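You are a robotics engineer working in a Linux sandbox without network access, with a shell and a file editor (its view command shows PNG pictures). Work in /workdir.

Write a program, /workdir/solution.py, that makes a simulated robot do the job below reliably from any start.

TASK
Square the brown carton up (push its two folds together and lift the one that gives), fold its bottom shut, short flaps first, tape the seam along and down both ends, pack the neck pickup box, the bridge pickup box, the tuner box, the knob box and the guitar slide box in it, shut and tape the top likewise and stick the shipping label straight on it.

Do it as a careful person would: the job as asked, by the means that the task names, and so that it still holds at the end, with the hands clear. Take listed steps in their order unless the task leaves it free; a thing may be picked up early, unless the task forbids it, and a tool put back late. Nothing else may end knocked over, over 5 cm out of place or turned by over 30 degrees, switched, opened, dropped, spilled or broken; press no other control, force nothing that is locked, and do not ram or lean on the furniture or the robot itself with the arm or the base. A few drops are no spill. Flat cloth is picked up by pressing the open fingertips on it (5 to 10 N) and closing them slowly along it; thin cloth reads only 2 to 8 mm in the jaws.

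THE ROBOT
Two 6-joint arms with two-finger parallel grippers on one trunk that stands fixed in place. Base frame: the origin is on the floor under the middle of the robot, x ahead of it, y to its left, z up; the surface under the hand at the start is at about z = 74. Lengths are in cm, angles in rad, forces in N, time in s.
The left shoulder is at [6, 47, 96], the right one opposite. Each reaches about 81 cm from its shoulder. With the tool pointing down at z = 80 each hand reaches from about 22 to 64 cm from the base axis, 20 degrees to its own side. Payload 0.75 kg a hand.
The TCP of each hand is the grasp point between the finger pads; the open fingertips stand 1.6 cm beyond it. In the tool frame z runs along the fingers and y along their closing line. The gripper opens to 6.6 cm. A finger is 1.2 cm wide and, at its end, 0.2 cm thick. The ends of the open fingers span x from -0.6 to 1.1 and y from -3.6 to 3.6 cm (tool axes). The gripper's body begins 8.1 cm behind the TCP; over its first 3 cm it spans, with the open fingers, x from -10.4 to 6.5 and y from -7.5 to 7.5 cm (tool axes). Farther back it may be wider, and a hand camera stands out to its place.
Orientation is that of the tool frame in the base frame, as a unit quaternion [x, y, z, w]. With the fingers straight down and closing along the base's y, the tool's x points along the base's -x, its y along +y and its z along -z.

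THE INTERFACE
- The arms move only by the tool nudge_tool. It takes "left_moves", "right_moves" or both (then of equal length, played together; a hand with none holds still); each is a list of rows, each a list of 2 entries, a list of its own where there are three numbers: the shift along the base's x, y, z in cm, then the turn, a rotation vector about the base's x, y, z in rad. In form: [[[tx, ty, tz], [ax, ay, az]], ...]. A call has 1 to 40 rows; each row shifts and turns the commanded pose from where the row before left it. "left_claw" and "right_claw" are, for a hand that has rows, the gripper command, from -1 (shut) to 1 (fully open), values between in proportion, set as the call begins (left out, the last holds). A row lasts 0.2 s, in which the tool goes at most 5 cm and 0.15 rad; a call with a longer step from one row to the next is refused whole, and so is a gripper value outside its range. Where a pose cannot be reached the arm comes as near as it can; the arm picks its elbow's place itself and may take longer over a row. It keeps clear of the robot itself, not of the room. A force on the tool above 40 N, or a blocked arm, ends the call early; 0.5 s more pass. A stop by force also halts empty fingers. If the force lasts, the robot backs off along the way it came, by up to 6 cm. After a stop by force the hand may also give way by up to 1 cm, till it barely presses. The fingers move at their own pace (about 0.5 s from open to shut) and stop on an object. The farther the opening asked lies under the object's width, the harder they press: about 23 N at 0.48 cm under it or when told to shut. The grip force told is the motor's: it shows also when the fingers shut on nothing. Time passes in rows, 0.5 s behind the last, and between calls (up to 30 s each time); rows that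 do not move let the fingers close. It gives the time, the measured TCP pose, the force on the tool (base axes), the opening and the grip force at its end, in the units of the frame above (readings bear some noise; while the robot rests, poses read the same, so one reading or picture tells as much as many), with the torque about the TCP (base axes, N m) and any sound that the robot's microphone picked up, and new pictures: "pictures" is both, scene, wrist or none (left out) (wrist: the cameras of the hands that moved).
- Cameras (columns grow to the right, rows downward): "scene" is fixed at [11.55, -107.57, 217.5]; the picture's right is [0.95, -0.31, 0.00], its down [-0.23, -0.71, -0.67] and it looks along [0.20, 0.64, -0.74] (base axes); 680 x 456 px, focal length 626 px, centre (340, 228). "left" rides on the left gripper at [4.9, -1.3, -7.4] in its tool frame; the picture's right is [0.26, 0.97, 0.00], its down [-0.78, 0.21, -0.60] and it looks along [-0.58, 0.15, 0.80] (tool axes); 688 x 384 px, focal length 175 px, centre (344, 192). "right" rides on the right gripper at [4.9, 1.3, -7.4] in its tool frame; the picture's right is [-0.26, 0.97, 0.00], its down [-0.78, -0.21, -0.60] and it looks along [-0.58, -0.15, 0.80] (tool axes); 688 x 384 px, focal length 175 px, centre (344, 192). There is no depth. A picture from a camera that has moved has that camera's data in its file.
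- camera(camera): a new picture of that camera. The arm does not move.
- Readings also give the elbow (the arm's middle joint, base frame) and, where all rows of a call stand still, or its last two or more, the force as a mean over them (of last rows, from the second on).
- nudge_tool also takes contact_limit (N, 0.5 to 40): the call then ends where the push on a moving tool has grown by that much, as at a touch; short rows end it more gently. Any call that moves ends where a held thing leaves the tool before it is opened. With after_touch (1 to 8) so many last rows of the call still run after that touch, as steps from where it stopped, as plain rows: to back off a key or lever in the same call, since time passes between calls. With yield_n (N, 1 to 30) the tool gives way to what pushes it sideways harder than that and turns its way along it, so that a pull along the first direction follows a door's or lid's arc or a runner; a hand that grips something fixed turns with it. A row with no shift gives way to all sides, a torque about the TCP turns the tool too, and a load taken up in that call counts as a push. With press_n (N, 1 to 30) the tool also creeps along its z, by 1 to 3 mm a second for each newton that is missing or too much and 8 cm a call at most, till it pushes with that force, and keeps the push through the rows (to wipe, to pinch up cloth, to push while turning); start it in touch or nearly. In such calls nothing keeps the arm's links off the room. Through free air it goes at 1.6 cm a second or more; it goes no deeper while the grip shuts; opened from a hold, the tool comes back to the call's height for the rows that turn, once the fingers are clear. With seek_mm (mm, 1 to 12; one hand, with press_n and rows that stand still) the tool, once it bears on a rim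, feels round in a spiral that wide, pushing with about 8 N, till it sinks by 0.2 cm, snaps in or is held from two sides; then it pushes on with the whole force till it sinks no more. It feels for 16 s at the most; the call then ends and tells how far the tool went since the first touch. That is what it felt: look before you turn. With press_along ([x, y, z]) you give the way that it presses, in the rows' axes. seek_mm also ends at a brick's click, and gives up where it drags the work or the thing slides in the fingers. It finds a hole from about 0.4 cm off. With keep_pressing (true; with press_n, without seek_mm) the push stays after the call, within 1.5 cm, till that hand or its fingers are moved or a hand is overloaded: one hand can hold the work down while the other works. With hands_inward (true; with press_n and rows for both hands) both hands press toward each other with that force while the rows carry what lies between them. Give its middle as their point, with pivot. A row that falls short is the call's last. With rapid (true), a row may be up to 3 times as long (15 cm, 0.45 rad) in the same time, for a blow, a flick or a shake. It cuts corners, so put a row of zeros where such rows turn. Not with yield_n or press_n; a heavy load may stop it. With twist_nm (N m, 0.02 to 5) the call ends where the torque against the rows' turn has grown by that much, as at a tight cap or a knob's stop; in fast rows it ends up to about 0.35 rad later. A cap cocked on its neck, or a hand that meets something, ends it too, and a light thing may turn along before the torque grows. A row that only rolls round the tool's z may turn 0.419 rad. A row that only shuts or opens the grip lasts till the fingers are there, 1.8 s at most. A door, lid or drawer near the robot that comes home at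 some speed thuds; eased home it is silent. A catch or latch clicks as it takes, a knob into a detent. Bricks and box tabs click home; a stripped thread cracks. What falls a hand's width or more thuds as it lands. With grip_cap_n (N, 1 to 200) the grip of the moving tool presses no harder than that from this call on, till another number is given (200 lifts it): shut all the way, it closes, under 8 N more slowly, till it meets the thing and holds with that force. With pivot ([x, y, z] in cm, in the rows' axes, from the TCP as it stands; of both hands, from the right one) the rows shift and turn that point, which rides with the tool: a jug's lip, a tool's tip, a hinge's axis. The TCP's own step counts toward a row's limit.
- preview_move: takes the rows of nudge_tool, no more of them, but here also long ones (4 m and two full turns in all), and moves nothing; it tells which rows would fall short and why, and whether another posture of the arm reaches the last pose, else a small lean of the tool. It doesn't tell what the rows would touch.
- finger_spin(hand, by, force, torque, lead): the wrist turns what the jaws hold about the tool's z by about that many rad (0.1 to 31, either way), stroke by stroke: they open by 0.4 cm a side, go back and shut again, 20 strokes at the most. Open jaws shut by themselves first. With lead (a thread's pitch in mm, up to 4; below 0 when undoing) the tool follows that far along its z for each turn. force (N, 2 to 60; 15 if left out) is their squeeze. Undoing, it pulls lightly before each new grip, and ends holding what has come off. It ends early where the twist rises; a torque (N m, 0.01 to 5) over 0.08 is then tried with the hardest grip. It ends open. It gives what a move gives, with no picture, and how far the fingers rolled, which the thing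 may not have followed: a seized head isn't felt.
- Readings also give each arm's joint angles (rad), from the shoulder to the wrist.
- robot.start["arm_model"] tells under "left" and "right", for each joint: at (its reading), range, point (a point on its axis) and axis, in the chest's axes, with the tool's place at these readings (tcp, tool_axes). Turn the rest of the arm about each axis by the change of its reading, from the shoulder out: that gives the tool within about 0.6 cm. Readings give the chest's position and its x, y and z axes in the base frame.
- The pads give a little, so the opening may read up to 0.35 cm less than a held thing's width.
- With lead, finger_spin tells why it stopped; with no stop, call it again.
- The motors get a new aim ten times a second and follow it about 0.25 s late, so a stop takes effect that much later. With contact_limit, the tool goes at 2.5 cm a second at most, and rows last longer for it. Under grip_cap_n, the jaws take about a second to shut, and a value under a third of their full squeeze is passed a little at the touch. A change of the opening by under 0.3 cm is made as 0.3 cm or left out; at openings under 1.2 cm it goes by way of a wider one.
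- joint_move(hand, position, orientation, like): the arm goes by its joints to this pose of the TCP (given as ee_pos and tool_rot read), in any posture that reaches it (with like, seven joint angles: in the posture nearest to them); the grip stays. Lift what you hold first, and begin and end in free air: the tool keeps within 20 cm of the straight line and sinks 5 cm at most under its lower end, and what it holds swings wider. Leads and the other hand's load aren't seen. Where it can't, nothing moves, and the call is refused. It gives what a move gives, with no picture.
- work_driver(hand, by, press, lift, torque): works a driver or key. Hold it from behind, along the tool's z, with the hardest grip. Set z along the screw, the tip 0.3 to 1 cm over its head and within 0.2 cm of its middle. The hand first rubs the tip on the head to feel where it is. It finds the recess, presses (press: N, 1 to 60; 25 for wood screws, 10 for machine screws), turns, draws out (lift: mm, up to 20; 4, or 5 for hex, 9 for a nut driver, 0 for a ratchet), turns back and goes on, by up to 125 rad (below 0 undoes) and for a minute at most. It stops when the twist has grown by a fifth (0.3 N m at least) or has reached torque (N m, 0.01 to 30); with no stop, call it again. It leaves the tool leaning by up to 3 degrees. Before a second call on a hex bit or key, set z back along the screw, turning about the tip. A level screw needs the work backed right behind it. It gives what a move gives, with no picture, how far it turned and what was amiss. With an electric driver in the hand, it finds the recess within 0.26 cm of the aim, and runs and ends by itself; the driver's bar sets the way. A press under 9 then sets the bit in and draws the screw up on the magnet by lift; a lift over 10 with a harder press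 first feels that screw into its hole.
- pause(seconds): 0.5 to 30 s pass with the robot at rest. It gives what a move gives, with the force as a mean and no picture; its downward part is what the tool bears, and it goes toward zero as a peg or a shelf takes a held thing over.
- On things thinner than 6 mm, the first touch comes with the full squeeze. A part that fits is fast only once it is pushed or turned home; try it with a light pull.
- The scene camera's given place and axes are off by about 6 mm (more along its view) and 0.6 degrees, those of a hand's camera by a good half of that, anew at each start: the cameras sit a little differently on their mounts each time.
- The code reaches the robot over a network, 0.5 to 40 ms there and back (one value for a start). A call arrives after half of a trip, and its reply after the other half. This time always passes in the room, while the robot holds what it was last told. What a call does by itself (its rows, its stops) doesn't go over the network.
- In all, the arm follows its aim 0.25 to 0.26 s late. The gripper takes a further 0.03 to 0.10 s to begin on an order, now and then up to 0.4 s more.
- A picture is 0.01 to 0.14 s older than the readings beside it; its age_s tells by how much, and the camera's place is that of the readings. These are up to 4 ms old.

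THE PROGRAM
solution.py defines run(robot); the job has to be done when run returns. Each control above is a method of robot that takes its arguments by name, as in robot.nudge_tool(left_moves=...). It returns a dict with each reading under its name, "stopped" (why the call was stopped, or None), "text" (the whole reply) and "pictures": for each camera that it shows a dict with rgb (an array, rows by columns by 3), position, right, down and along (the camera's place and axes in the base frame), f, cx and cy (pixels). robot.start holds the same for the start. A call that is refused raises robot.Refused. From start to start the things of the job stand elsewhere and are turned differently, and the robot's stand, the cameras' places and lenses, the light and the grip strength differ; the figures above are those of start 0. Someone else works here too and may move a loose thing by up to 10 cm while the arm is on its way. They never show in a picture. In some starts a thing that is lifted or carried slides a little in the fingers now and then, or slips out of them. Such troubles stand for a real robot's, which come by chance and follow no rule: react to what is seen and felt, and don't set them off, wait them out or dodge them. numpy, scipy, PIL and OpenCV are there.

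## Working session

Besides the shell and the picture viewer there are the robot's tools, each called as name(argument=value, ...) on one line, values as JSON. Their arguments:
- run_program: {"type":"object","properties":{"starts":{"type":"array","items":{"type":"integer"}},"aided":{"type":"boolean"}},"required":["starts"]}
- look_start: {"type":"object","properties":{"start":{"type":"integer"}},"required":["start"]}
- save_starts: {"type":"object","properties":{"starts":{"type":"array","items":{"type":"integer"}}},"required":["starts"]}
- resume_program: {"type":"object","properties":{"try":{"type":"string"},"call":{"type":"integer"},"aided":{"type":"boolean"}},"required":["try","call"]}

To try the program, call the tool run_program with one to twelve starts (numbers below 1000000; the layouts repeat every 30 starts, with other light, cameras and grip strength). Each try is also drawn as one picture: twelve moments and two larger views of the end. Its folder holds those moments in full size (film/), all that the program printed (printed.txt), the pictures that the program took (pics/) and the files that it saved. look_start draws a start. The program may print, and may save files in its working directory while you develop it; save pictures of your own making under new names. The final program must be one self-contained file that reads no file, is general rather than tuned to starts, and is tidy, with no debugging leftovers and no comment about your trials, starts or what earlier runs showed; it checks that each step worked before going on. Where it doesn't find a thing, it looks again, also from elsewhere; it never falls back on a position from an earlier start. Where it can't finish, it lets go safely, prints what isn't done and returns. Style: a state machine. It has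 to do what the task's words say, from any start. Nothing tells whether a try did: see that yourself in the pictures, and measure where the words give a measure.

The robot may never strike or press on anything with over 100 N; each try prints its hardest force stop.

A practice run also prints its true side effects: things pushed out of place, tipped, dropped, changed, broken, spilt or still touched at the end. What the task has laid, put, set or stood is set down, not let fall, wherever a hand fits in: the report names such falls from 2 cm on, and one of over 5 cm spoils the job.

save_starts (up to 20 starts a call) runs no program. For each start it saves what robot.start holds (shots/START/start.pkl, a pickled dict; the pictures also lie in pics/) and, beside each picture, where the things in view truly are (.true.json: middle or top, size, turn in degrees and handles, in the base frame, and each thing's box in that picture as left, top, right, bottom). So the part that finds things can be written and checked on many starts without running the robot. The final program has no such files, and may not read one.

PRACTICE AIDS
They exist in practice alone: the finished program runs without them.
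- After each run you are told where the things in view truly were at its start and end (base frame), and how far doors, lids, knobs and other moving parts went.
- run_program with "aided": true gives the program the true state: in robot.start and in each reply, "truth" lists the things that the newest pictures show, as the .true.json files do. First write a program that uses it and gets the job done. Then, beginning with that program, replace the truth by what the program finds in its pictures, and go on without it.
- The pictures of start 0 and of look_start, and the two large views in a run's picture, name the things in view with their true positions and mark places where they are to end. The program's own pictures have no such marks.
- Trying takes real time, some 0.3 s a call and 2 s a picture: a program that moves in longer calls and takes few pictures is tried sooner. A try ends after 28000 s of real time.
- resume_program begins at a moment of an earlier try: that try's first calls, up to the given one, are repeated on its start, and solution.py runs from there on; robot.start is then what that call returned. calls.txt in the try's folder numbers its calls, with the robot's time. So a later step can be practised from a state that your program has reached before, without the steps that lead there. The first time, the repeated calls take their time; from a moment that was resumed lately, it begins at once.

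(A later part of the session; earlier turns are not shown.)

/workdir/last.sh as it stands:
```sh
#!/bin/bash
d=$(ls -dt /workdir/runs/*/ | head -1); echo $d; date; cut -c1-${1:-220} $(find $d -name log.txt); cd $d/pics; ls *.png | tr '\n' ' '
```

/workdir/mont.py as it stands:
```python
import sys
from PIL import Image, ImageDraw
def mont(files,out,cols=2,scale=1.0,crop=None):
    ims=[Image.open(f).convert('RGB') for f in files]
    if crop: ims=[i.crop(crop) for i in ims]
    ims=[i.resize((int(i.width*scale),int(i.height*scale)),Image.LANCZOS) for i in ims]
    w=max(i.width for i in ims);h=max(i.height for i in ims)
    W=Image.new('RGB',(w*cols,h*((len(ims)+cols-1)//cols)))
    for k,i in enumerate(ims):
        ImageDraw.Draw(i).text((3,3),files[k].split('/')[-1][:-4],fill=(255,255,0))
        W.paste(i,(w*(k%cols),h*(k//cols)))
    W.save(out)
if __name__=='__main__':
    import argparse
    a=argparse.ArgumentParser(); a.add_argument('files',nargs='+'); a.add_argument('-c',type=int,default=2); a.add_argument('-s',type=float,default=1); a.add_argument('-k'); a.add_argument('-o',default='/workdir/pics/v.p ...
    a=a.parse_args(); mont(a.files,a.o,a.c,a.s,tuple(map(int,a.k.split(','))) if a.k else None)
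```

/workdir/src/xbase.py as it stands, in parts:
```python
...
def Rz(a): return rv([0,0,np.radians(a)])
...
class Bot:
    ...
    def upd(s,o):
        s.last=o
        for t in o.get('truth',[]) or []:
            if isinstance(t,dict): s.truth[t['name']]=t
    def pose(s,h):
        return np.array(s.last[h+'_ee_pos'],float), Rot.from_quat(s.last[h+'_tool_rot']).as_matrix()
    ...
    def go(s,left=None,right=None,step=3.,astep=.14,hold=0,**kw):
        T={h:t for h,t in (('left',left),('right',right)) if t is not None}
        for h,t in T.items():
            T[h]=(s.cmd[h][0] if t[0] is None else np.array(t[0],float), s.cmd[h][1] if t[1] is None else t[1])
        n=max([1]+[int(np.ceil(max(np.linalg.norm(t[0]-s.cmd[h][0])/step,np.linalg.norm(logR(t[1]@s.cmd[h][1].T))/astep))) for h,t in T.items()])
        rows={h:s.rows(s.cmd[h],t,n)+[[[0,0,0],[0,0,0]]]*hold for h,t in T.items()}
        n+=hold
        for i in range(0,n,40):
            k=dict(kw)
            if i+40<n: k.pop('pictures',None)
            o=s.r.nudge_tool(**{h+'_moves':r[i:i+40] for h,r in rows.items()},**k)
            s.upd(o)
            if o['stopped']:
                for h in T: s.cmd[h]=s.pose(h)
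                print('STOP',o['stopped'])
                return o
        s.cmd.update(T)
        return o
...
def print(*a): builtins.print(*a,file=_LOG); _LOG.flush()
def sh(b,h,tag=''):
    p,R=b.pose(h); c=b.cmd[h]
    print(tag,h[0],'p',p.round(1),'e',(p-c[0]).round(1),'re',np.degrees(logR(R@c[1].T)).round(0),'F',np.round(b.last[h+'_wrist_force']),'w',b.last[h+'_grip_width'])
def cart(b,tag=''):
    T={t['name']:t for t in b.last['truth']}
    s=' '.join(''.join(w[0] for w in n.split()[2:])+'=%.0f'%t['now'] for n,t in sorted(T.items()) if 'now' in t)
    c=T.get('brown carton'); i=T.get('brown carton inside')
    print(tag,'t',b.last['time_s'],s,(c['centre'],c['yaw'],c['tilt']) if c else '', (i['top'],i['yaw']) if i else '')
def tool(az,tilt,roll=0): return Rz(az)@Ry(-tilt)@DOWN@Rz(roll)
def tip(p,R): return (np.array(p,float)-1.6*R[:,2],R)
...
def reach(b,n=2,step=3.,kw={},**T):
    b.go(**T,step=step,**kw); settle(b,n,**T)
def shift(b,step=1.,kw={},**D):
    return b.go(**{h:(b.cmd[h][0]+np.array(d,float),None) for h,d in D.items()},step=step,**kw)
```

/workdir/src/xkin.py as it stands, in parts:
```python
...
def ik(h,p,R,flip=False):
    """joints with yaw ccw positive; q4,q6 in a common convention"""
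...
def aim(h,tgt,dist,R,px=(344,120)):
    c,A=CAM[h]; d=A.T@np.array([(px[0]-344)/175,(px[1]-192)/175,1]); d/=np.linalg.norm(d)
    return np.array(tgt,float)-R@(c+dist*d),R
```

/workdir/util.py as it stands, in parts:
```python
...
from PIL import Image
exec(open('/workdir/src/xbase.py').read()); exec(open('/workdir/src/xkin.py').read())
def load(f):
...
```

run_program(starts=[0], aided=true)

```text
start 0: the program ran to its end; ended at 20 s after 16 calls; force stops 0; side effects: ship carton back is still touched; ship carton left is still touched; picture: runs/009_start0/film.png
truly, at the start (base frame, cm): neck pickup box middle [37.0, 30.8, 75.8], turned -94.0 degrees; brown carton inside top [44.1, 16.1, 82.3], turned -85.0 degrees; bridge pickup box middle [45.2, 35.9, 75.8], turned 108.0 degrees; tuner box middle [42.2, 47.8, 75.7], turned 68.0 degrees; knob box middle [52.7, 52.9, 75.3], turned -149.0 degrees; guitar slide box middle [56.1, -40.3, 75.5], turned -136.0 degrees; shipping label middle [62.1, 35.0, 81.5], turned -97.0 degrees; brown carton back bottom flap middle [40.8, -0.3, 75.1], turned to 0.0 degrees (shut 90.0, open 0.0); brown carton back wall middle [49.9, 0.5, 75.1], turned to 178.0 degrees (shut 90.0, open 0.0); brown carton front bottom flap middle [39.5, 15.7, 74.2], turned to 0.0 degrees (shut 90.0, open 0.0); brown carton left bottom flap middle [39.6, 18.7, 74.8], turned to 0.0 degrees (shut 90.0, open 0.0); brown carton back top flap middle [59.0, 1.2, 75.1], turned to 0.0 degrees (shut 90.0, open 0.0); brown carton left wall middle [48.3, 19.4, 74.8], turned to 2.0 degrees (shut 90.0, open 0.0); red tape gun middle [50.7, -21.4, 76.9], turned 6.0 degrees; brown carton front top flap middle [57.7, 17.2,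 74.2], turned to 0.0 degrees (shut 90.0, open 0.0); brown carton left top flap middle [57.0, 20.2, 74.8], turned to 0.0 degrees (shut 90.0, open 0.0)
truly, at the end (base frame, cm): brown carton middle [49.5, 17.0, 75.9], turned -83.0 degrees; neck pickup box middle [36.8, 31.2, 75.8], turned -93.0 degrees; brown carton inside top [44.9, 17.8, 84.0], turned -83.0 degrees; bridge pickup box middle [45.2, 35.9, 75.8], turned 108.0 degrees; tuner box middle [42.2, 47.8, 75.7], turned 68.0 degrees; knob box middle [52.7, 52.9, 75.3], turned -149.0 degrees; guitar slide box middle [56.1, -40.3, 75.5], turned -136.0 degrees; shipping label middle [62.1, 35.0, 81.5], turned -97.0 degrees; brown carton left wall middle [49.2, 20.1, 76.1], turned to 2.0 degrees (shut 90.0, open 0.0); brown carton right wall middle [51.7, -1.6, 79.2], turned to 2.0 degrees (shut 90.0, open 0.0); brown carton back wall middle [51.3, 1.5, 79.4], turned to 178.0 degrees (shut 90.0, open 0.0); brown carton left top flap middle [57.8, 21.1, 76.1], turned to 0.0 degrees (shut 90.0, open 0.0); red tape gun middle [50.7, -21.4, 76.9], turned 6.0 degrees; brown carton right bottom flap middle [43.0, -2.6, 79.2], turned to -0.0 degrees (shut 90.0, open 0.0); brown carton left bottom flap middle [40.5, 19.0, 76.1], turned to -0.0 degrees (shut 90.0, open 0.0); brown carton front top flap middle [58.6, 18.1, 75.9], turned to -0.0 degrees (shut 90.0, open 0.0)
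truly, parts that move: brown carton back bottom flap turns from 90 (shut) to 0 (open) degrees: 0 at the start, 0 to 0 on the way, 0 at the end; brown carton back wall turns from 90 (shut) to 0 (open) degrees: 178 at the start, 178 to 178 on the way, 178 at the end; brown carton front bottom flap turns from 90 (shut) to 0 (open) degrees: 0 at the start, 0 to 0 on the way, 0 at the end; brown carton left bottom flap turns from 90 (shut) to 0 (open) degrees: 0 at the start, 0 to 0 on the way, -0 at the end; brown carton back top flap turns from 90 (shut) to 0 (open) degrees: 0 at the start, 0 to 0 on the way, 0 at the end; brown carton left wall turns from 90 (shut) to 0 (open) degrees: 2 at the start, 2 to 2 on the way, 2 at the end; brown carton front top flap turns from 90 (shut) to 0 (open) degrees: 0 at the start, 0 to 0 on the way, -0 at the end; brown carton left top flap turns from 90 (shut) to 0 (open) degrees: 0 at the start, 0 to 0 on the way, 0 at the end
```

```bash
/workdir/last.sh
```

```text
/workdir/runs/009_start0/
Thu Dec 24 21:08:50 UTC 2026
 l p [47.4 28.8 75.8] e [-0.4 -0.6  0.6] re [-1. -0.  1.] F [-7. -1.  9.] w 0.0
 r p [ 50.7 -12.4  75.6] e [-0.4 -0.7  0.5] re [1. 1. 0.] F [-13. -11.  10.] w 0.0
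 t 5.7 bbf=0 bw=178 lbf=0 ltf=0 lw=2 rbf=-0 rw=2 ([48.6, 16.4, 74.2], -85.0, 0) ([44.1, 16.1, 82.3], -85.0)
 l p [47.7 28.6 75.5] e [-0.4  1.3  0.1] re [-0.  0.  1.] F [-10.   8.   7.] w 0.0
 r p [ 51.5 -10.9  75.6] e [ 0.7 -2.2 -0. ] re [-0.  1. -2.] F [-10. -15.   4.] w 0.0
 t 8.4 bbf=0 bw=178 lbf=-0 ltf=0 lw=2 rbf=-0 rw=2 ([48.7, 16.9, 74.2], -84.0, 0) ([44.3, 16.5, 82.4], -84.0)
 l p [47.9 28.5 75.5] e [-0.1  1.5  0.1] re [0. 0. 1.] F [-10.   8.   7.] w 0.0
 r p [ 51.6 -10.9  75.9] e [ 0.8 -2.5 -0.5] re [-0.  1. -2.] F [ -8. -12.   0.] w 0.0
 t 9.6 bbf=0 bw=178 lbf=-0 ltf=0 lw=2 rbf=-0 rw=2 ([48.9, 16.9, 74.3], -84.0, 0) ([44.5, 16.6, 82.4], -84.0)
 l p [48.  28.5 75.5] e [-0.   1.7  0.1] re [0. 0. 2.] F [-11.  10.   7.] w 0.0
 r p [ 51.7 -10.9  76.3] e [ 0.9 -2.8 -1. ] re [-1.  1. -2.] F [ -5. -11.  -2.] w 0.0
 t 10.7 bbf=0 bw=178 lbf=-0 ltf=0 lw=2 rbf=-0 rw=2 ([49.0, 16.9, 74.4], -85.0, 1) ([44.6, 16.6, 82.5], -85.0)
 l p [48.2 28.5 75.5] e [0.1 1.8 0.1] re [0. 0. 2.] F [-12.  10.   9.] w 0.0
 r p [ 51.7 -10.9  76.6] e [ 1.  -3.1 -1.5] re [-1.  2. -2.] F [-0. -8. -4.] w 0.0
 t 11.8 bbf=0 bw=178 lbf=-0 ltf=0 lw=2 rbf=-0 rw=2 ([49.2, 16.9, 74.4], -85.0, 1) ([44.7, 16.7, 82.6], -85.0)
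 l p [48.2 28.5 75.5] e [0.2 1.8 0.1] re [0. 0. 2.] F [-12.  10.   8.] w 0.0
 r p [ 51.8 -10.9  77.1] e [ 1.1 -3.4 -1.7] re [-1.  2. -3.] F [ 0. -9. -6.] w 0.0
 t 12.9 bbf=0 bw=178 lbf=-0 ltf=0 lw=2 rbf=-0 rw=2 ([49.2, 16.9, 74.6], -85.0, 2) ([44.8, 16.8, 82.8], -85.0)
 l p [48.2 28.5 75.5] e [0.2 1.8 0.1] re [0. 0. 2.] F [-11.  10.   8.] w 0.0
 r p [ 51.9 -10.8  77.5] e [ 1.2 -3.6 -2.1] re [-2.  2. -3.] F [ 3. -7. -7.] w 0.0
 t 14.1 bw=178 ftf=0 lbf=-0 ltf=0 lw=2 rbf=-0 rw=2 ([49.3, 16.9, 74.7], -85.0, 3) ([44.8, 16.9, 82.9], -85.0)
 l p [48.3 28.5 75.5] e [0.2 1.8 0.1] re [0. 0. 2.] F [-8. 10.  8.] w 0.0
 r p [ 52.  -10.8  78.2] e [ 1.3 -3.8 -2.2] re [-2.  2. -3.] F [ 2. -8. -6.] w 0.0
 t 15.2 bw=178 ftf=0 lbf=-0 ltf=0 lw=2 rbf=-0 rw=2 ([49.3, 16.9, 74.9], -84.0, 4) ([44.8, 17.0, 83.1], -84.0)
 l p [48.3 28.5 75.5] e [0.2 1.8 0.1] re [ 0. -0.  2.] F [-10.  10.   8.] w 0.0
 r p [ 52.3 -10.6  79.2] e [ 1.7 -4.  -2. ] re [-2.  2. -3.] F [  1. -10.  -5.] w 0.0
 t 16.3 bw=178 ftf=0 lbf=-0 ltf=0 lw=2 rbf=-0 rw=2 ([49.4, 16.9, 75.2], -84.0, 5) ([44.9, 17.2, 83.3], -84.0)
 l p [48.3 28.5 75.5] e [0.2 1.8 0.1] re [ 0. -0.  2.] F [-11.  10.   8.] w 0.0
 r p [ 52.6 -10.5  80. ] e [ 1.9 -4.2 -2.1] re [-2.  2. -3.] F [ 2. -8. -5.] w 0.0
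 t 17.4 bw=178 ftf=0 lbf=-0 ltf=0 lw=2 rbf=-0 rw=2 ([49.5, 17.0, 75.4], -84.0, 7) ([44.9, 17.4, 83.5], -84.0)
 l p [48.3 28.5 75.5] e [0.2 1.8 0.1] re [0. 0. 2.] F [-10.  10.   9.] w 0.0
 r p [ 52.7 -10.3  80.8] e [ 2.1 -4.3 -2. ] re [-2.  2. -4.] F [ 3. -9. -5.] w 0.0
 t 18.5 bw=178 ftf=0 lbf=-0 ltf=0 lw=2 rbf=-0 rw=2 ([49.5, 17.0, 75.7], -83.0, 8) ([45.0, 17.6, 83.8], -83.0)
 l p [48.3 28.5 75.5] e [0.2 1.8 0.1] re [0. 0. 2.] F [-10.  10.   8.] w 0.0
 r p [ 52.7 -10.2  81.6] e [ 2.1 -4.5 -2.1] re [-2.  2. -4.] F [  1. -10.  -4.] w 0.0
 t 19.6 bw=178 ftf=-0 lbf=-0 ltf=0 lw=2 rbf=-0 rw=2 ([49.5, 17.0, 75.9], -83.0, 9) ([45.0, 17.8, 84.0], -83.0)
rel t 20.4 bw=178 ftf=-0 lbf=-0 ltf=0 lw=2 rbf=-0 rw=2 ([49.5, 17.0, 75.9], -83.0, 9) ([44.9, 17.8, 84.0], -83.0)
000_left.png 000_right.png 000_scene.png 001_left.png 001_right.png 001_scene.png 019_right.png 019_scene.png 
```

```bash
cd /workdir && python3 - <<'E'
s=open('src/xbase.py').read()
s=s.replace("""            s.upd(o)
            if o['stopped']:""","""            s.upd(o)
            if not o['stopped'] and i+40>=n: s.cmd.update(T)
            s.log.append((dict(s.cmd),{k:v for k,v in o.items() if k not in('text',)})); pickle.dump(s.log,open('calls.pkl','wb'))
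            if o['stopped']:""")
s=s.replace("k not in('text',)","k not in('text','pictures')")
open('src/xbase.py','w').write(s)
E
cat > src/e5.py <<'E'
def run(robot):
    b=Bot(robot)
    RR=tool(60,30,0); p=np.array([38,2,95.])
    reach(b,right=(p,RR))
    RL=tool(-50,60,0)
    T=aim('left',p+[0,0,1.5],17,RL,(344,70)); print(T[0],ik('left',*T))
    b.go(left=(T[0]+[-4,6,0],RL))
    reach(b,left=T)
    for roll,c in ((0,-1),(45,-1),(-45,-1),(-90,-1),(-90,1),(-135,1)):
        b.go(right=(p,tool(60,30,roll)),right_claw=c,hold=2); b.go(left=(None,None),pictures='wrist'); sh(b,'right')
E
cat src/xbase.py src/xkin.py src/e5.py > solution.py
```

```text
(no output)
```

run_program(starts=[0], aided=true)

```text
start 0: the program ran to its end; ended at 25 s after 18 calls; force stops 0; side effects: none; picture: runs/010_start0/film.png
truly, at the start (base frame, cm): neck pickup box middle [37.0, 30.8, 75.8], turned -94.0 degrees; brown carton inside top [44.1, 16.1, 82.3], turned -85.0 degrees; bridge pickup box middle [45.2, 35.9, 75.8], turned 108.0 degrees; tuner box middle [42.2, 47.8, 75.7], turned 68.0 degrees; knob box middle [52.7, 52.9, 75.3], turned -149.0 degrees; guitar slide box middle [56.1, -40.3, 75.5], turned -136.0 degrees; shipping label middle [62.1, 35.0, 81.5], turned -97.0 degrees; brown carton back bottom flap middle [40.8, -0.3, 75.1], turned to 0.0 degrees (shut 90.0, open 0.0); brown carton back wall middle [49.9, 0.5, 75.1], turned to 178.0 degrees (shut 90.0, open 0.0); brown carton front bottom flap middle [39.5, 15.7, 74.2], turned to 0.0 degrees (shut 90.0, open 0.0); brown carton left bottom flap middle [39.6, 18.7, 74.8], turned to 0.0 degrees (shut 90.0, open 0.0); brown carton back top flap middle [59.0, 1.2, 75.1],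 turned to 0.0 degrees (shut 90.0, open 0.0); brown carton left wall middle [48.3, 19.4, 74.8], turned to 2.0 degrees (shut 90.0, open 0.0); red tape gun middle [50.7, -21.4, 76.9], turned 6.0 degrees; brown carton front top flap middle [57.7, 17.2, 74.2], turned to 0.0 degrees (shut 90.0, open 0.0); brown carton left top flap middle [57.0, 20.2, 74.8], turned to 0.0 degrees (shut 90.0, open 0.0)
truly, at the end (base frame, cm): neck pickup box middle [37.0, 30.8, 75.8], turned -94.0 degrees; brown carton inside top [44.1, 16.1, 82.3], turned -85.0 degrees; bridge pickup box middle [45.2, 35.9, 75.8], turned 108.0 degrees; tuner box middle [42.2, 47.8, 75.7], turned 68.0 degrees; knob box middle [52.7, 52.9, 75.3], turned -149.0 degrees; guitar slide box middle [56.1, -40.3, 75.5], turned -136.0 degrees; shipping label middle [62.1, 35.0, 81.5], turned -97.0 degrees; brown carton back bottom flap middle [40.8, -0.3, 75.1], turned to 0.0 degrees (shut 90.0, open 0.0); brown carton back wall middle [49.9, 0.5, 75.1], turned to 178.0 degrees (shut 90.0, open 0.0); brown carton front bottom flap middle [39.5, 15.7, 74.2], turned to 0.0 degrees (shut 90.0, open 0.0); brown carton left bottom flap middle [39.6, 18.7, 74.8], turned to 0.0 degrees (shut 90.0, open 0.0); brown carton left wall middle [48.3, 19.4, 74.8], turned to 2.0 degrees (shut 90.0, open 0.0); brown carton back top flap middle [59.0, 1.2, 75.1], turned to 0.0 degrees (shut 90.0, open 0.0); brown carton front top flap middle [57.7, 17.2, 74.2], turned to 0.0 degrees (shut 90.0, open 0.0); red tape gun middle [50.7, -21.4, 76.9], turned 6.0 degrees; brown carton left top flap middle [57.0, 20.2, 74.8], turned to 0.0 degrees (shut 90.0, open 0.0)
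truly, parts that move: brown carton back bottom flap turns from 90 (shut) to 0 (open) degrees: 0 at the start, 0 to 0 on the way, 0 at the end; brown carton back wall turns from 90 (shut) to 0 (open) degrees: 178 at the start, 178 to 178 on the way, 178 at the end; brown carton front bottom flap turns from 90 (shut) to 0 (open) degrees: 0 at the start, 0 to 0 on the way, 0 at the end; brown carton left bottom flap turns from 90 (shut) to 0 (open) degrees: 0 at the start, 0 to 0 on the way, 0 at the end; brown carton back top flap turns from 90 (shut) to 0 (open) degrees: 0 at the start, 0 to 0 on the way, 0 at the end; brown carton left wall turns from 90 (shut) to 0 (open) degrees: 2 at the start, 2 to 2 on the way, 2 at the end; brown carton front top flap turns from 90 (shut) to 0 (open) degrees: 0 at the start, 0 to 0 on the way, 0 at the end; brown carton left top flap turns from 90 (shut) to 0 (open) degrees: 0 at the start, 0 to 0 on the way, 0 at the end
```

```bash
/workdir/last.sh; cd $(ls -dt /workdir/runs/*/ | head -1)/pics; python3 /workdir/mont.py $(ls *_left.png | tail -6) -c 3 -s 2 -k 200,0,500,230
```

```text
/workdir/runs/010_start0/
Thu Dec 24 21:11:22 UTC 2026
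[ 35.03   7.48 105.1 ] [-0.97 -0.07  2.02  0.55  0.17 -0.59]
 r p [37.8  2.  95.1] e [-0.2 -0.1  0.1] re [0. 1. 1.] F [ 0. -1. -0.] w 0.0
 r p [36.8  2.2 94.2] e [-1.2  0.2 -0.8] re [-1. -1.  4.] F [-5. -2. -2.] w 0.0
 r p [38.2  1.6 95.3] e [ 0.2 -0.4  0.3] re [-0.  2. -1.] F [-5. -8. -0.] w 0.0
 r p [37.8  2.1 95.6] e [-0.2  0.1  0.6] re [-1.  1.  1.] F [1. 0. 3.] w 0.0
 r p [37.9  2.  95.5] e [-0.1  0.   0.5] re [-1.  2.  0.] F [0. 1. 3.] w 6.55
 r p [38.2  1.7 95.3] e [ 0.2 -0.3  0.3] re [-2.  2. -2.] F [-1. -4.  1.] w 6.55
000_left.png 000_right.png 000_scene.png 009_left.png 012_left.png 014_left.png 017_left.png 019_left.png 022_left.png 
```

View /workdir/pics/v.png

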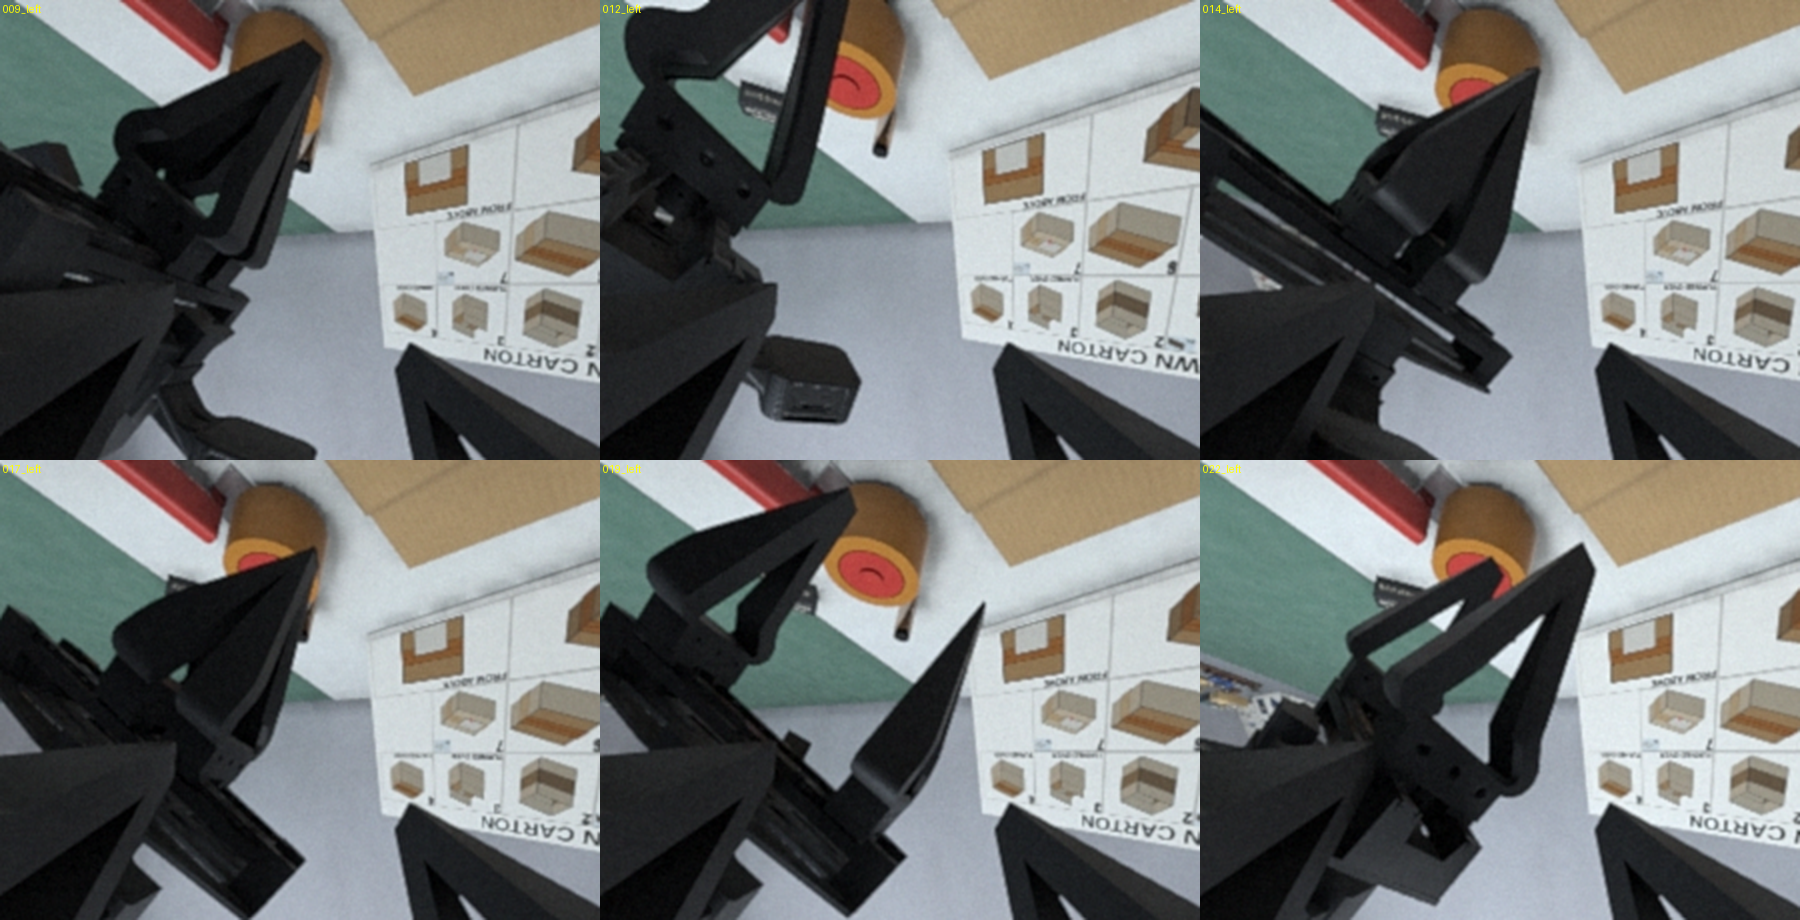

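```bash
cd /workdir && cat >> src/xbase.py <<'E'
Z=[[0,0,0],[0,0,0]]
def raw(b,**kw):
    o=b.r.nudge_tool(**kw); b.upd(o)
    if o['stopped']: print('STOP',o['stopped'])
    extra=[l for l in o['text'].split('\n') if not l.startswith(('left_','right_','time_s','chest','left joints','right joints','truth'))]
    if extra: print('  TXT',extra)
    return o
def sync(b,*hs):
    for h in hs: b.cmd[h]=b.pose(h)
E
cat > src/e4.py <<'E'
def run(robot):
    b=Bot(robot)
    C=np.array([48.6,16.4,74.]); U=Rz(-85)@[1,0,0]; V=Rz(5)@[1,0,0]; W=np.array([0,0,1.])
    P=lambda u,v,w: C+u*U+v*V+w*W
    RL=tool(-85,32,-90)
    RR=tool(95,18,90)
    print(ik('right',*tip(P(28.5,-2,0),RR)))
    b.go(left=tip(P(-12.2,-2,8),RL),right=tip(P(28.5,-2,8),RR),left_claw=-1,right_claw=-1,pictures='both')
    reach(b,left=tip(P(-12.2,-2,.0),RL),right=tip(P(28.3,-2,.1),RR),step=1.5); sh(b,'left');sh(b,'right'); cart(b)
    shift(b,left=U*1.,right=-U*1.+W*.3,step=.3); sh(b,'left');sh(b,'right'); cart(b)
    for f in (8,15,22):
        raw(b,left_moves=[Z]*10,right_moves=[Z]*10,press_n=f,hands_inward=True); sh(b,'left');sh(b,'right'); cart(b,f)
    for i in range(4):
        raw(b,left_moves=[Z]*8,right_moves=[[[0,0,.2],[0,0,0]]]*8,press_n=22,hands_inward=True); sh(b,'left');sh(b,'right'); cart(b,f)
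    b.go(right=(None,None),pictures='both'); cart(b,'rel')
E
cat src/xbase.py src/xkin.py src/e4.py > solution.py
```

```text
(no output)
```

run_program(starts=[0], aided=true)

```text
start 0: the program ran to its end; ended at 22 s after 13 calls; force stops 2, the hardest at 40 N; side effects: none; picture: runs/011_start0/film.png
truly, at the start (base frame, cm): neck pickup box middle [37.0, 30.8, 75.8], turned -94.0 degrees; brown carton inside top [44.1, 16.1, 82.3], turned -85.0 degrees; bridge pickup box middle [45.2, 35.9, 75.8], turned 108.0 degrees; tuner box middle [42.2, 47.8, 75.7], turned 68.0 degrees; knob box middle [52.7, 52.9, 75.3], turned -149.0 degrees; guitar slide box middle [56.1, -40.3, 75.5], turned -136.0 degrees; shipping label middle [62.1, 35.0, 81.5], turned -97.0 degrees; brown carton back bottom flap middle [40.8, -0.3, 75.1], turned to 0.0 degrees (shut 90.0, open 0.0); brown carton back wall middle [49.9, 0.5, 75.1], turned to 178.0 degrees (shut 90.0, open 0.0); brown carton front bottom flap middle [39.5, 15.7, 74.2], turned to 0.0 degrees (shut 90.0, open 0.0); brown carton left bottom flap middle [39.6, 18.7, 74.8], turned to 0.0 degrees (shut 90.0, open 0.0); brown carton back top flap middle [59.0, 1.2, 75.1], turned to 0.0 degrees (shut 90.0, open 0.0); brown carton left wall middle [48.3, 19.4, 74.8], turned to 2.0 degrees (shut 90.0, open 0.0); red tape gun middle [50.7, -21.4, 76.9], turned 6.0 degrees; brown carton front top flap middle [57.7, 17.2, 74.2], turned to 0.0 degrees (shut 90.0, open 0.0); brown carton left top flap middle [57.0, 20.2, 74.8], turned to 0.0 degrees (shut 90.0, open 0.0)
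truly, at the end (base frame, cm): brown carton middle [50.2, 17.3, 74.2], turned -76.0 degrees; neck pickup box middle [36.9, 31.1, 75.8], turned -92.0 degrees; brown carton inside top [45.8, 16.3, 82.4], turned -76.0 degrees; bridge pickup box middle [45.3, 35.9, 75.8], turned 108.0 degrees; tuner box middle [42.2, 47.8, 75.7], turned 68.0 degrees; knob box middle [52.7, 52.9, 75.3], turned -149.0 degrees; guitar slide box middle [56.1, -40.3, 75.5], turned -136.0 degrees; shipping label middle [62.3, 36.5, 81.5], turned -103.0 degrees; brown carton back wall middle [54.0, 1.8, 75.1], turned to 178.0 degrees (shut 90.0, open 0.0); brown carton left wall middle [49.5, 20.2, 74.8], turned to 2.0 degrees (shut 90.0, open 0.0); brown carton front bottom flap middle [41.3, 15.2, 74.2], turned to 0.1 degrees (shut 90.0, open 0.0); brown carton back bottom flap middle [45.1, -0.4, 75.1], turned to 0.0 degrees (shut 90.0, open 0.0); brown carton left bottom flap middle [41.0, 18.2, 74.8], turned to -0.1 degrees (shut 90.0, open 0.0); brown carton front top flap middle [59.0, 19.5, 74.2], turned to -0.1 degrees (shut 90.0, open 0.0); brown carton back top flap middle [62.8, 4.0, 75.1], turned to 0.1 degrees (shut 90.0, open 0.0); brown carton left top flap middle [57.9, 22.3, 74.9], turned to -0.2 degrees (shut 90.0, open 0.0)
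truly, parts that move: brown carton back bottom flap turns from 90 (shut) to 0 (open) degrees: 0 at the start, 0 to 0 on the way, 0 at the end; brown carton back wall turns from 90 (shut) to 0 (open) degrees: 178 at the start, 178 to 178 on the way, 178 at the end; brown carton front bottom flap turns from 90 (shut) to 0 (open) degrees: 0 at the start, 0 to 0.1 on the way, 0.1 at the end; brown carton left bottom flap turns from 90 (shut) to 0 (open) degrees: 0 at the start, -0.1 to 0 on the way, -0.1 at the end; brown carton back top flap turns from 90 (shut) to 0 (open) degrees: 0 at the start, 0 to 0.1 on the way, 0.1 at the end; brown carton left wall turns from 90 (shut) to 0 (open) degrees: 2 at the start, 2 to 2 on the way, 2 at the end; brown carton front top flap turns from 90 (shut) to 0 (open) degrees: 0 at the start, -0.1 to 0.2 on the way, -0.1 at the end; brown carton left top flap turns from 90 (shut) to 0 (open) degrees: 0 at the start, -0.2 to 0 on the way, -0.2 at the end
```

```bash
/workdir/last.sh 400
```

```text
/workdir/runs/011_start0/
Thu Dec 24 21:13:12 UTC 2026
[0.57 0.87 1.27 0.36 0.88 0.27]
STOP stopped in row 1 (left hand): the force on the tool passed its limit at 40 N (the readings are from after the stop); the commanded pose is now the measured one
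 l p [45.4 27.9 76.3] e [0. 0. 0.] re [0. 0. 0.] F [0. 0. 1.] w 0.0
 r p [ 48.7 -12.   75.4] e [0. 0. 0.] re [0. 0. 0.] F [ 1.  1. -1.] w 0.0
 t 6.0 bbf=0 bw=178 fbf=0 lbf=0 lw=2 rbf=-0 rw=2 ([48.6, 16.4, 74.2], -85.0, 0) ([44.1, 16.0, 82.3], -85.0)
 l p [45.2 27.4 76.2] e [-0.2  0.5 -0.1] re [ 0.  0. -0.] F [-6.  3.  5.] w 0.0
 r p [ 48.7 -11.5  75.8] e [ 0.1 -0.5  0.1] re [ 0. -0. -0.] F [-8. -7.  2.] w 0.0
 t 7.3 bbf=0 bw=178 fbf=0 lbf=0 lw=2 rbf=-0 rw=2 ([48.6, 16.4, 74.2], -85.0, 0) ([44.2, 16.1, 82.3], -85.0)
  TXT ['stops so far: 1, the hardest at 40 N']
 l p [45.6 25.4 76.3] e [ 0.2 -1.5  0. ] re [ 0. -0.  0.] F [-7.  3.  6.] w 0.0
 r p [ 49.6 -10.9  75.8] e [1.  0.1 0.1] re [-1. -0. -1.] F [-12. -14.   2.] w 0.0
8 t 9.8 bw=178 fbf=0 lbf=-0 ltf=0 lw=2 rbf=-0 rw=2 ([48.8, 17.1, 74.2], -84.0, 0) ([44.4, 16.6, 82.3], -84.0)
  TXT ['stops so far: 1, the hardest at 40 N']
 l p [46.1 23.4 76.4] e [ 0.7 -3.5  0.1] re [ 0. -0.  1.] F [-8.  7.  8.] w 0.0
 r p [ 50.4 -10.8  75.7] e [ 1.9  0.3 -0. ] re [-2.  0. -2.] F [-21. -29.  12.] w 0.0
15 t 12.3 bw=178 fbf=0 lbf=-0 ltf=0 lw=2 rbf=0 rw=2 ([48.9, 17.2, 74.2], -82.0, 0) ([44.5, 16.6, 82.4], -82.0)
STOP stopped in row 2 (right hand): the force on the tool passed its limit at 40 N (the readings are from after the stop); the commanded pose is now the measured one
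  TXT ['stops so far: 2, the hardest at 40 N', 'stopped in row 2 (right hand): the force on the tool passed its limit at 40 N (the readings are from after the stop); the commanded pose is now the measured one']
 l p [46.2 23.2 76.5] e [ 0.7 -3.7  0.2] re [ 0. -0.  1.] F [ 1. -2. -1.] w 0.0
 r p [ 50.7 -10.8  75.7] e [ 2.1  0.3 -0.1] re [-2.  0. -2.] F [ 5.  0. -0.] w 0.0
22 t 13.2 bw=178 fbf=0 lbf=-0 ltf=0 lw=2 rbf=0 rw=2 ([48.9, 17.3, 74.2], -82.0, 0) ([44.5, 16.7, 82.4], -82.0)
  TXT ['stops so far: 2, the hardest at 40 N']
 l p [46.7 19.2 76.7] e [ 1.3 -7.7  0.4] re [ 0. -0.  1.] F [-6.  4.  4.] w 0.0
 r p [ 52.7 -11.1  76.5] e [ 4.2 -0.1  0.8] re [-4.  0. -4.] F [-19. -28.   3.] w 0.0
22 t 15.3 fbf=0 ftf=0 lbf=-0 ltf=-0 lw=2 rbf=0 rw=2 ([49.6, 16.8, 74.4], -79.0, 1) ([45.2, 16.1, 82.6], -79.0)
STOP stopped in row 8 (right hand): the arm was blocked (hand on something outside); the commanded pose is now the measured one
  TXT ['stops so far: 3, the hardest at 40 N', 'stopped in row 8 (right hand): the arm was blocked (hand on something outside); the commanded pose is now the measured one']
 l p [47.8 16.9 77.1] e [  2.3 -10.    0.8] re [ 0. -0.  2.] F [-2.  0. -1.] w 0.0
 r p [ 54.6 -10.5  77.4] e [6.1 0.5 1.7] re [-5. -0. -7.] F [10.  7. -0.] w 0.0
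22 t 17.9 fbf=0 ftf=-0 lbf=-0 ltf=-0 lw=2 rbf=0 rw=2 ([50.2, 17.3, 74.2], -76.0, 0) ([45.8, 16.3, 82.4], -76.0)
  TXT ['stops so far: 3, the hardest at 40 N']
 l p [49.  12.4 77.6] e [  3.6 -14.5   1.4] re [-0. -1.  2.] F [-9.  4.  4.] w 0.0
 r p [53.6 -5.8 79.3] e [5.  5.3 3.6] re [-5. -0. -7.] F [-15. -11.   1.] w 0.0
22 t 20.0 bbf=0 bw=178 fbf=0 ftf=-0 lbf=-0 lw=2 rbf=0 rw=2 ([50.2, 17.3, 74.2], -76.0, 0) ([45.8, 16.3, 82.4], -76.0)
  TXT ['right hand out of reach, approached as far as the arm can: row 2 (row 2: joint 2 at its end (1 is at the shoulder); short by 0.2 cm and 0.0 rad)', 'stops so far: 3, the hardest at 40 N']
 l p [49.4 11.2 77.8] e [  3.9 -15.7   1.5] re [ 0. -1.  2.] F [-8.  5.  3.] w 0.0
 r p [53.2 -5.1 79.5] e [4.6 5.9 3.7] re [-5. -0. -7.] F [-14. -12.   2.] w 0.0
22 t 20.9 bbf=0 bw=178 fbf=0 ftf=-0 lbf=-0 lw=2 rbf=0 rw=2 ([50.2, 17.3, 74.2], -76.0, 0) ([45.8, 16.3, 82.4], -76.0)
rel t 21.6 bbf=0 btf=0 bw=178 fbf=0 ftf=-0 lbf=-0 ltf=-0 lw=2 ([50.2, 17.3, 74.2], -76.0, 0) ([45.8, 16.3, 82.4], -76.0)
000_left.png 000_right.png 000_scene.png 001_left.png 001_right.png 001_scene.png 016_right.png 016_scene.png 
```

```bash
cd /workdir && cat > src/e4.py <<'E'
def run(robot):
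    b=Bot(robot)
    C=np.array([43.8,14.0,74.]); yaw=-90; U=Rz(yaw)@[1,0,0]; V=Rz(yaw+90)@[1,0,0]; W=np.array([0,0,1.])
    P=lambda u,v,w: C+u*U+v*V+w*W
    RL=tool(yaw,27,-90)
    RR=tool(yaw+180,17,90)
    b.go(left=tip(P(-12.2,0,8),RL),right=tip(P(28.5,0,8),RR),left_claw=-1,right_claw=-1,pictures='both')
    reach(b,left=tip(P(-12.2,0,.2),RL),right=tip(P(28.3,0,.2),RR),step=1.5); sh(b,'left');sh(b,'right'); cart(b)
    shift(b,left=U*1.5-W*.5,right=-U*1.5+W*.1,step=.3,kw=dict(pictures='both')); sh(b,'left');sh(b,'right'); cart(b)
    for f in (8,14,):
        raw(b,right_moves=[Z]*10,press_n=f,press_along=(-U).tolist(),keep_pressing=True); sh(b,'left');sh(b,'right'); cart(b,f)
    for i in range(5):
        raw(b,right_moves=[[[0,0,.2],[0,0,0]]]*8,press_n=18,press_along=(-U).tolist(),keep_pressing=True); sh(b,'left');sh(b,'right'); cart(b,f)
    b.go(left=(None,None),pictures='both'); cart(b,'rel')
E
cat src/xbase.py src/xkin.py src/e4.py > solution.py
```

```text
(no output)
```

run_program(starts=[9], aided=true)

```text
start 9: the program ran to its end; ended at 24 s after 13 calls; force stops 1, the hardest at 40 N; side effects: ship carton is still touched; picture: runs/012_start9/film.png
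truly, at the start (base frame, cm): brown carton middle [43.8, 14.0, 74.2], turned -90.0 degrees; neck pickup box middle [50.1, 52.0, 75.8], turned -2.0 degrees; brown carton inside top [39.3, 14.0, 82.3], turned -90.0 degrees; bridge pickup box middle [35.5, 34.9, 75.8], turned 162.0 degrees; tuner box middle [28.7, 44.9, 75.7], turned 91.0 degrees; knob box middle [61.7, 25.6, 75.3], turned -106.0 degrees; guitar slide box middle [45.7, -43.9, 75.5], turned 77.0 degrees; shipping label middle [54.3, 38.0, 81.5], turned -90.0 degrees; brown carton back bottom flap middle [34.7, -2.0, 75.1], turned to 0.0 degrees (shut 90.0, open 0.0); brown carton right bottom flap middle [35.1, -5.0, 74.5], turned to -0.0 degrees (shut 90.0, open 0.0); label feeder middle [56.9, 38.0, 77.7], turned -90.0 degrees; brown carton front bottom flap middle [34.7, 14.0, 74.2], turned to 0.0 degrees (shut 90.0, open 0.0); brown carton back wall middle [43.8, -2.0, 75.1], turned to 178.0 degrees (shut 90.0, open 0.0); brown carton left bottom flap middle [35.1, 17.0, 74.8], turned to 0.0 degrees (shut 90.0, open 0.0); brown carton right wall middle [43.8, -5.0, 74.5], turned to 2.0 degrees (shut 90.0, open 0.0); brown carton left wall middle [43.8, 17.0, 74.8], turned to 2.0 degrees (shut 90.0, open 0.0)
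truly, at the end (base frame, cm): brown carton middle [45.5, 17.2, 74.2], turned -82.0 degrees; neck pickup box middle [50.1, 52.0, 75.8], turned -2.0 degrees; bridge pickup box middle [35.5, 34.9, 75.8], turned 162.0 degrees; tuner box middle [28.7, 44.9, 75.7], turned 91.0 degrees; knob box middle [61.7, 25.6, 75.3], turned -106.0 degrees; guitar slide box middle [45.7, -43.9, 75.5], turned 77.0 degrees; shipping label middle [54.3, 38.0, 81.5], turned -90.0 degrees; brown carton left wall middle [45.1, 20.2, 74.8], turned to 2.0 degrees (shut 90.0, open 0.0); brown carton right wall middle [48.2, -1.7, 74.5], turned to 2.0 degrees (shut 90.0, open 0.0); brown carton left top flap middle [53.8, 21.4, 74.8], turned to 0.1 degrees (shut 90.0, open 0.0); brown carton left bottom flap middle [36.5, 19.0, 74.8], turned to 0.1 degrees (shut 90.0, open 0.0); brown carton back wall middle [47.7, 1.3, 75.1], turned to 178.0 degrees (shut 90.0, open 0.0); brown carton right bottom flap middle [39.5, -2.8, 74.5], turned to 0.1 degrees (shut 90.0, open 0.0); brown carton right top flap middle [56.8, -0.4, 74.5], turned to 0.1 degrees (shut 90.0, open 0.0); brown carton front top flap middle [54.6, 18.4, 74.2], turned to -0.0 degrees (shut 90.0, open 0.0); red tape gun middle [46.2, -24.3, 76.9], turned 5.0 degrees
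truly, parts that move: brown carton back bottom flap turns from 90 (shut) to 0 (open) degrees: 0 at the start, 0 to 0 on the way, 0 at the end; brown carton right bottom flap turns from 90 (shut) to 0 (open) degrees: -0 at the start, -0 to 0.1 on the way, 0.1 at the end; brown carton front bottom flap turns from 90 (shut) to 0 (open) degrees: 0 at the start, 0 to 0 on the way, -0 at the end; brown carton back wall turns from 90 (shut) to 0 (open) degrees: 178 at the start, 178 to 178 on the way, 178 at the end; brown carton left bottom flap turns from 90 (shut) to 0 (open) degrees: 0 at the start, 0 to 0.1 on the way, 0.1 at the end; brown carton right wall turns from 90 (shut) to 0 (open) degrees: 2 at the start, 2 to 2 on the way, 2 at the end; brown carton left wall turns from 90 (shut) to 0 (open) degrees: 2 at the start, 2 to 2 on the way, 2 at the end; brown carton left top flap turns from 90 (shut) to 0 (open) degrees: 0 at the start, 0 to 0.1 on the way, 0.1 at the end
```

```bash
/workdir/last.sh 200 | grep -v TXT
```

```text
/workdir/runs/012_start9/
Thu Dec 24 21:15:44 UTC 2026
 l p [43.8 27.  75.8] e [-0.2  0.1  0.7] re [-0. -0.  1.] F [-13.   7.  17.] w 0.0
 r p [ 43.5 -15.   75.8] e [-0.6 -0.7  0.9] re [ 1.  1. -0.] F [-15. -13.  15.] w 0.0
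 t 5.8 bw=178 lbf=0 ltf=0 lw=2 rbf=-0 rtf=-0 rw=2 ([43.8, 14.0, 74.2], -90.0, 0) ([39.3, 14.0, 82.3], -90.0)
STOP stopped in row 6 (left hand): the force on the tool passed its limit at 40 N (the readings are from after the stop); the commanded pose is now the measured one
 l p [43.9 26.8 76.1] e [0. 0. 0.] re [0. 0. 0.] F [-0. -1.  2.] w 0.0
 r p [ 44.  -14.4  75.8] e [0. 0. 0.] re [0. 0. 0.] F [6. 4. 3.] w 0.0
 t 7.5 bbf=0 bw=178 lbf=0 ltf=0 lw=2 rbf=-0 rtf=-0 rw=2 ([43.8, 13.8, 74.2], -90.0, 0) 
 l p [44.  27.3 76. ] e [ 0.2  0.5 -0. ] re [0. 0. 0.] F [-1.  3.  2.] w 0.0
 r p [ 44.7 -12.8  76. ] e [0.7 1.6 0.1] re [-0. -0. -1.] F [ -9. -11.   4.] w 0.0
8 t 10.1 bbf=0 bw=178 lbf=0 ltf=0 lw=2 rbf=-0 rtf=-0 rw=2 ([43.6, 15.1, 74.3], -88.0, 0) 
 l p [44.3 27.9 76. ] e [ 0.4  1.1 -0.1] re [0. 0. 1.] F [1. 5. 3.] w 0.0
 r p [ 45.7 -12.   75.8] e [1.7 2.4 0. ] re [-1. -0. -2.] F [-10. -16.   7.] w 0.0
14 t 12.6 bbf=0 bw=178 lbf=0 ltf=0 lw=2 rbf=-0 rtf=-0 rw=2 ([44.0, 15.8, 74.3], -87.0, 1) 
 l p [44.8 29.2 75.9] e [ 0.9  2.4 -0.2] re [ 1. -0.  3.] F [ 0. 12.  3.] w 0.0
 r p [ 46.6 -10.7  77. ] e [2.6 3.7 1.1] re [-1. -0. -3.] F [-10. -21.   3.] w 0.0
14 t 14.8 bw=178 lbf=0 ltf=0 lw=2 rbf=-0 rtf=-0 rw=2 ([44.7, 17.2, 74.6], -86.0, 1) ([40.2, 17.0, 82.8], -86.0)
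 l p [44.8 29.3 75.8] e [ 1.   2.4 -0.2] re [1. 0. 3.] F [-0. 11.  5.] w 0.0
 r p [ 47.2 -10.6  77.9] e [3.2 3.8 2. ] re [-2.  0. -3.] F [ -9. -23.   1.] w 0.0
14 t 16.9 bw=178 lbf=0 ltf=0 lw=2 rbf=-0 rtf=-0 rw=2 ([44.9, 17.2, 74.9], -85.0, 2) ([40.5, 17.2, 83.1], -85.0)
 l p [44.8 29.3 75.9] e [ 1.   2.5 -0.2] re [1. 0. 3.] F [-0. 13.  5.] w 0.0
 r p [ 47.8 -10.4  79.1] e [3.8 4.  3.3] re [-3.  0. -4.] F [ -6. -25.   1.] w 0.0
14 t 19.1 bw=178 lbf=0 ltf=0 lw=2 rbf=-0 rtf=-0 rw=2 ([45.1, 17.3, 75.2], -84.0, 4) ([40.7, 17.5, 83.4], -84.0)
 l p [44.8 29.4 75.9] e [ 1.   2.5 -0.2] re [1. 0. 3.] F [-1. 14.  6.] w 0.0
 r p [ 48.6 -10.1  80.6] e [4.6 4.3 4.8] re [-3.  0. -4.] F [ -5. -27.   0.] w 0.0
14 t 21.2 bw=178 lbf=0 ltf=0 lw=2 rbf=-0 rtf=-0 rw=2 ([45.3, 17.4, 75.6], -83.0, 7) ([40.9, 17.8, 83.8], -83.0)
STOP stopped in row 8 (right hand): the arm was blocked (hand on something outside); the commanded pose is now the measured one
 l p [44.9 29.4 75.9] e [ 1.   2.5 -0.2] re [1. 0. 4.] F [0. 0. 4.] w 0.0
 r p [49.4 -9.9 82. ] e [5.4 4.4 6.2] re [-4. -0. -5.] F [6. 4. 1.] w 0.0
14 t 23.3 bbf=0 bw=178 lbf=0 ltf=0 lw=2 rbf=-0 rtf=-0 rw=2 ([45.5, 17.4, 76.0], -82.0, 9) ([41.2, 18.0, 84.2], -82.0)
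rel t 24.1 bw=178 fbf=-0 lbf=0 ltf=0 lw=2 rbf=0 rtf=0 rw=2 ([45.5, 17.2, 74.2], -82.0, 0) 
000_left.png 000_right.png 000_scene.png 001_left.png 001_right.png 001_scene.png 005_left.png 005_right.png 005_scene.png 015_left.png 015_scene.png 
```

```bash
cd /workdir && cat >> src/xbase.py <<'E'
def pt(p,R,off): return (np.array(p,float)-R@np.array(off,float),R)
E
cat > src/e4.py <<'E'
def run(robot):
    b=Bot(robot)
    C=np.array([43.8,14.0,74.]); yaw=-90; U=Rz(yaw)@[1,0,0]; V=Rz(yaw+90)@[1,0,0]; W=np.array([0,0,1.])
    P=lambda u,v,w: C+u*U+v*V+w*W
    RL=tool(yaw,50,-90); s=np.sign(-RL[2,1]); off=[0.2,3.4*s,1.6]
    print(RL,ik('left',*pt(P(0,-11,1),RL,off)))
    RR=tool(yaw+180,5,90)
    b.go(left=pt(P(0,-11,8),RL,off),right=tip(P(28.5,-4,8),RR),left_claw=1,right_claw=-1,pictures='both')
    reach(b,left=pt(P(0,-11,1.5),RL,off),right=tip(P(27.8,-4,.4),RR),step=1.5); sh(b,'left');sh(b,'right'); cart(b)
    for i in range(4):
        shift(b,left=-W*.5,step=.3); sh(b,'left'); cart(b)
    for i in range(6):
        shift(b,left=U*2+W*.1,step=.5,kw=dict(pictures='wrist' if i in (2,5) else 'none')); sh(b,'left'); cart(b)
    shift(b,right=W*10)
    for i in range(5):
        shift(b,left=W*1.2+V*.3,step=.5); sh(b,'left'); cart(b)
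    b.go(left=(None,None),pictures='both'); cart(b,'rel')
E
cat src/xbase.py src/xkin.py src/e4.py > solution.py
```

```text
(no output)
```

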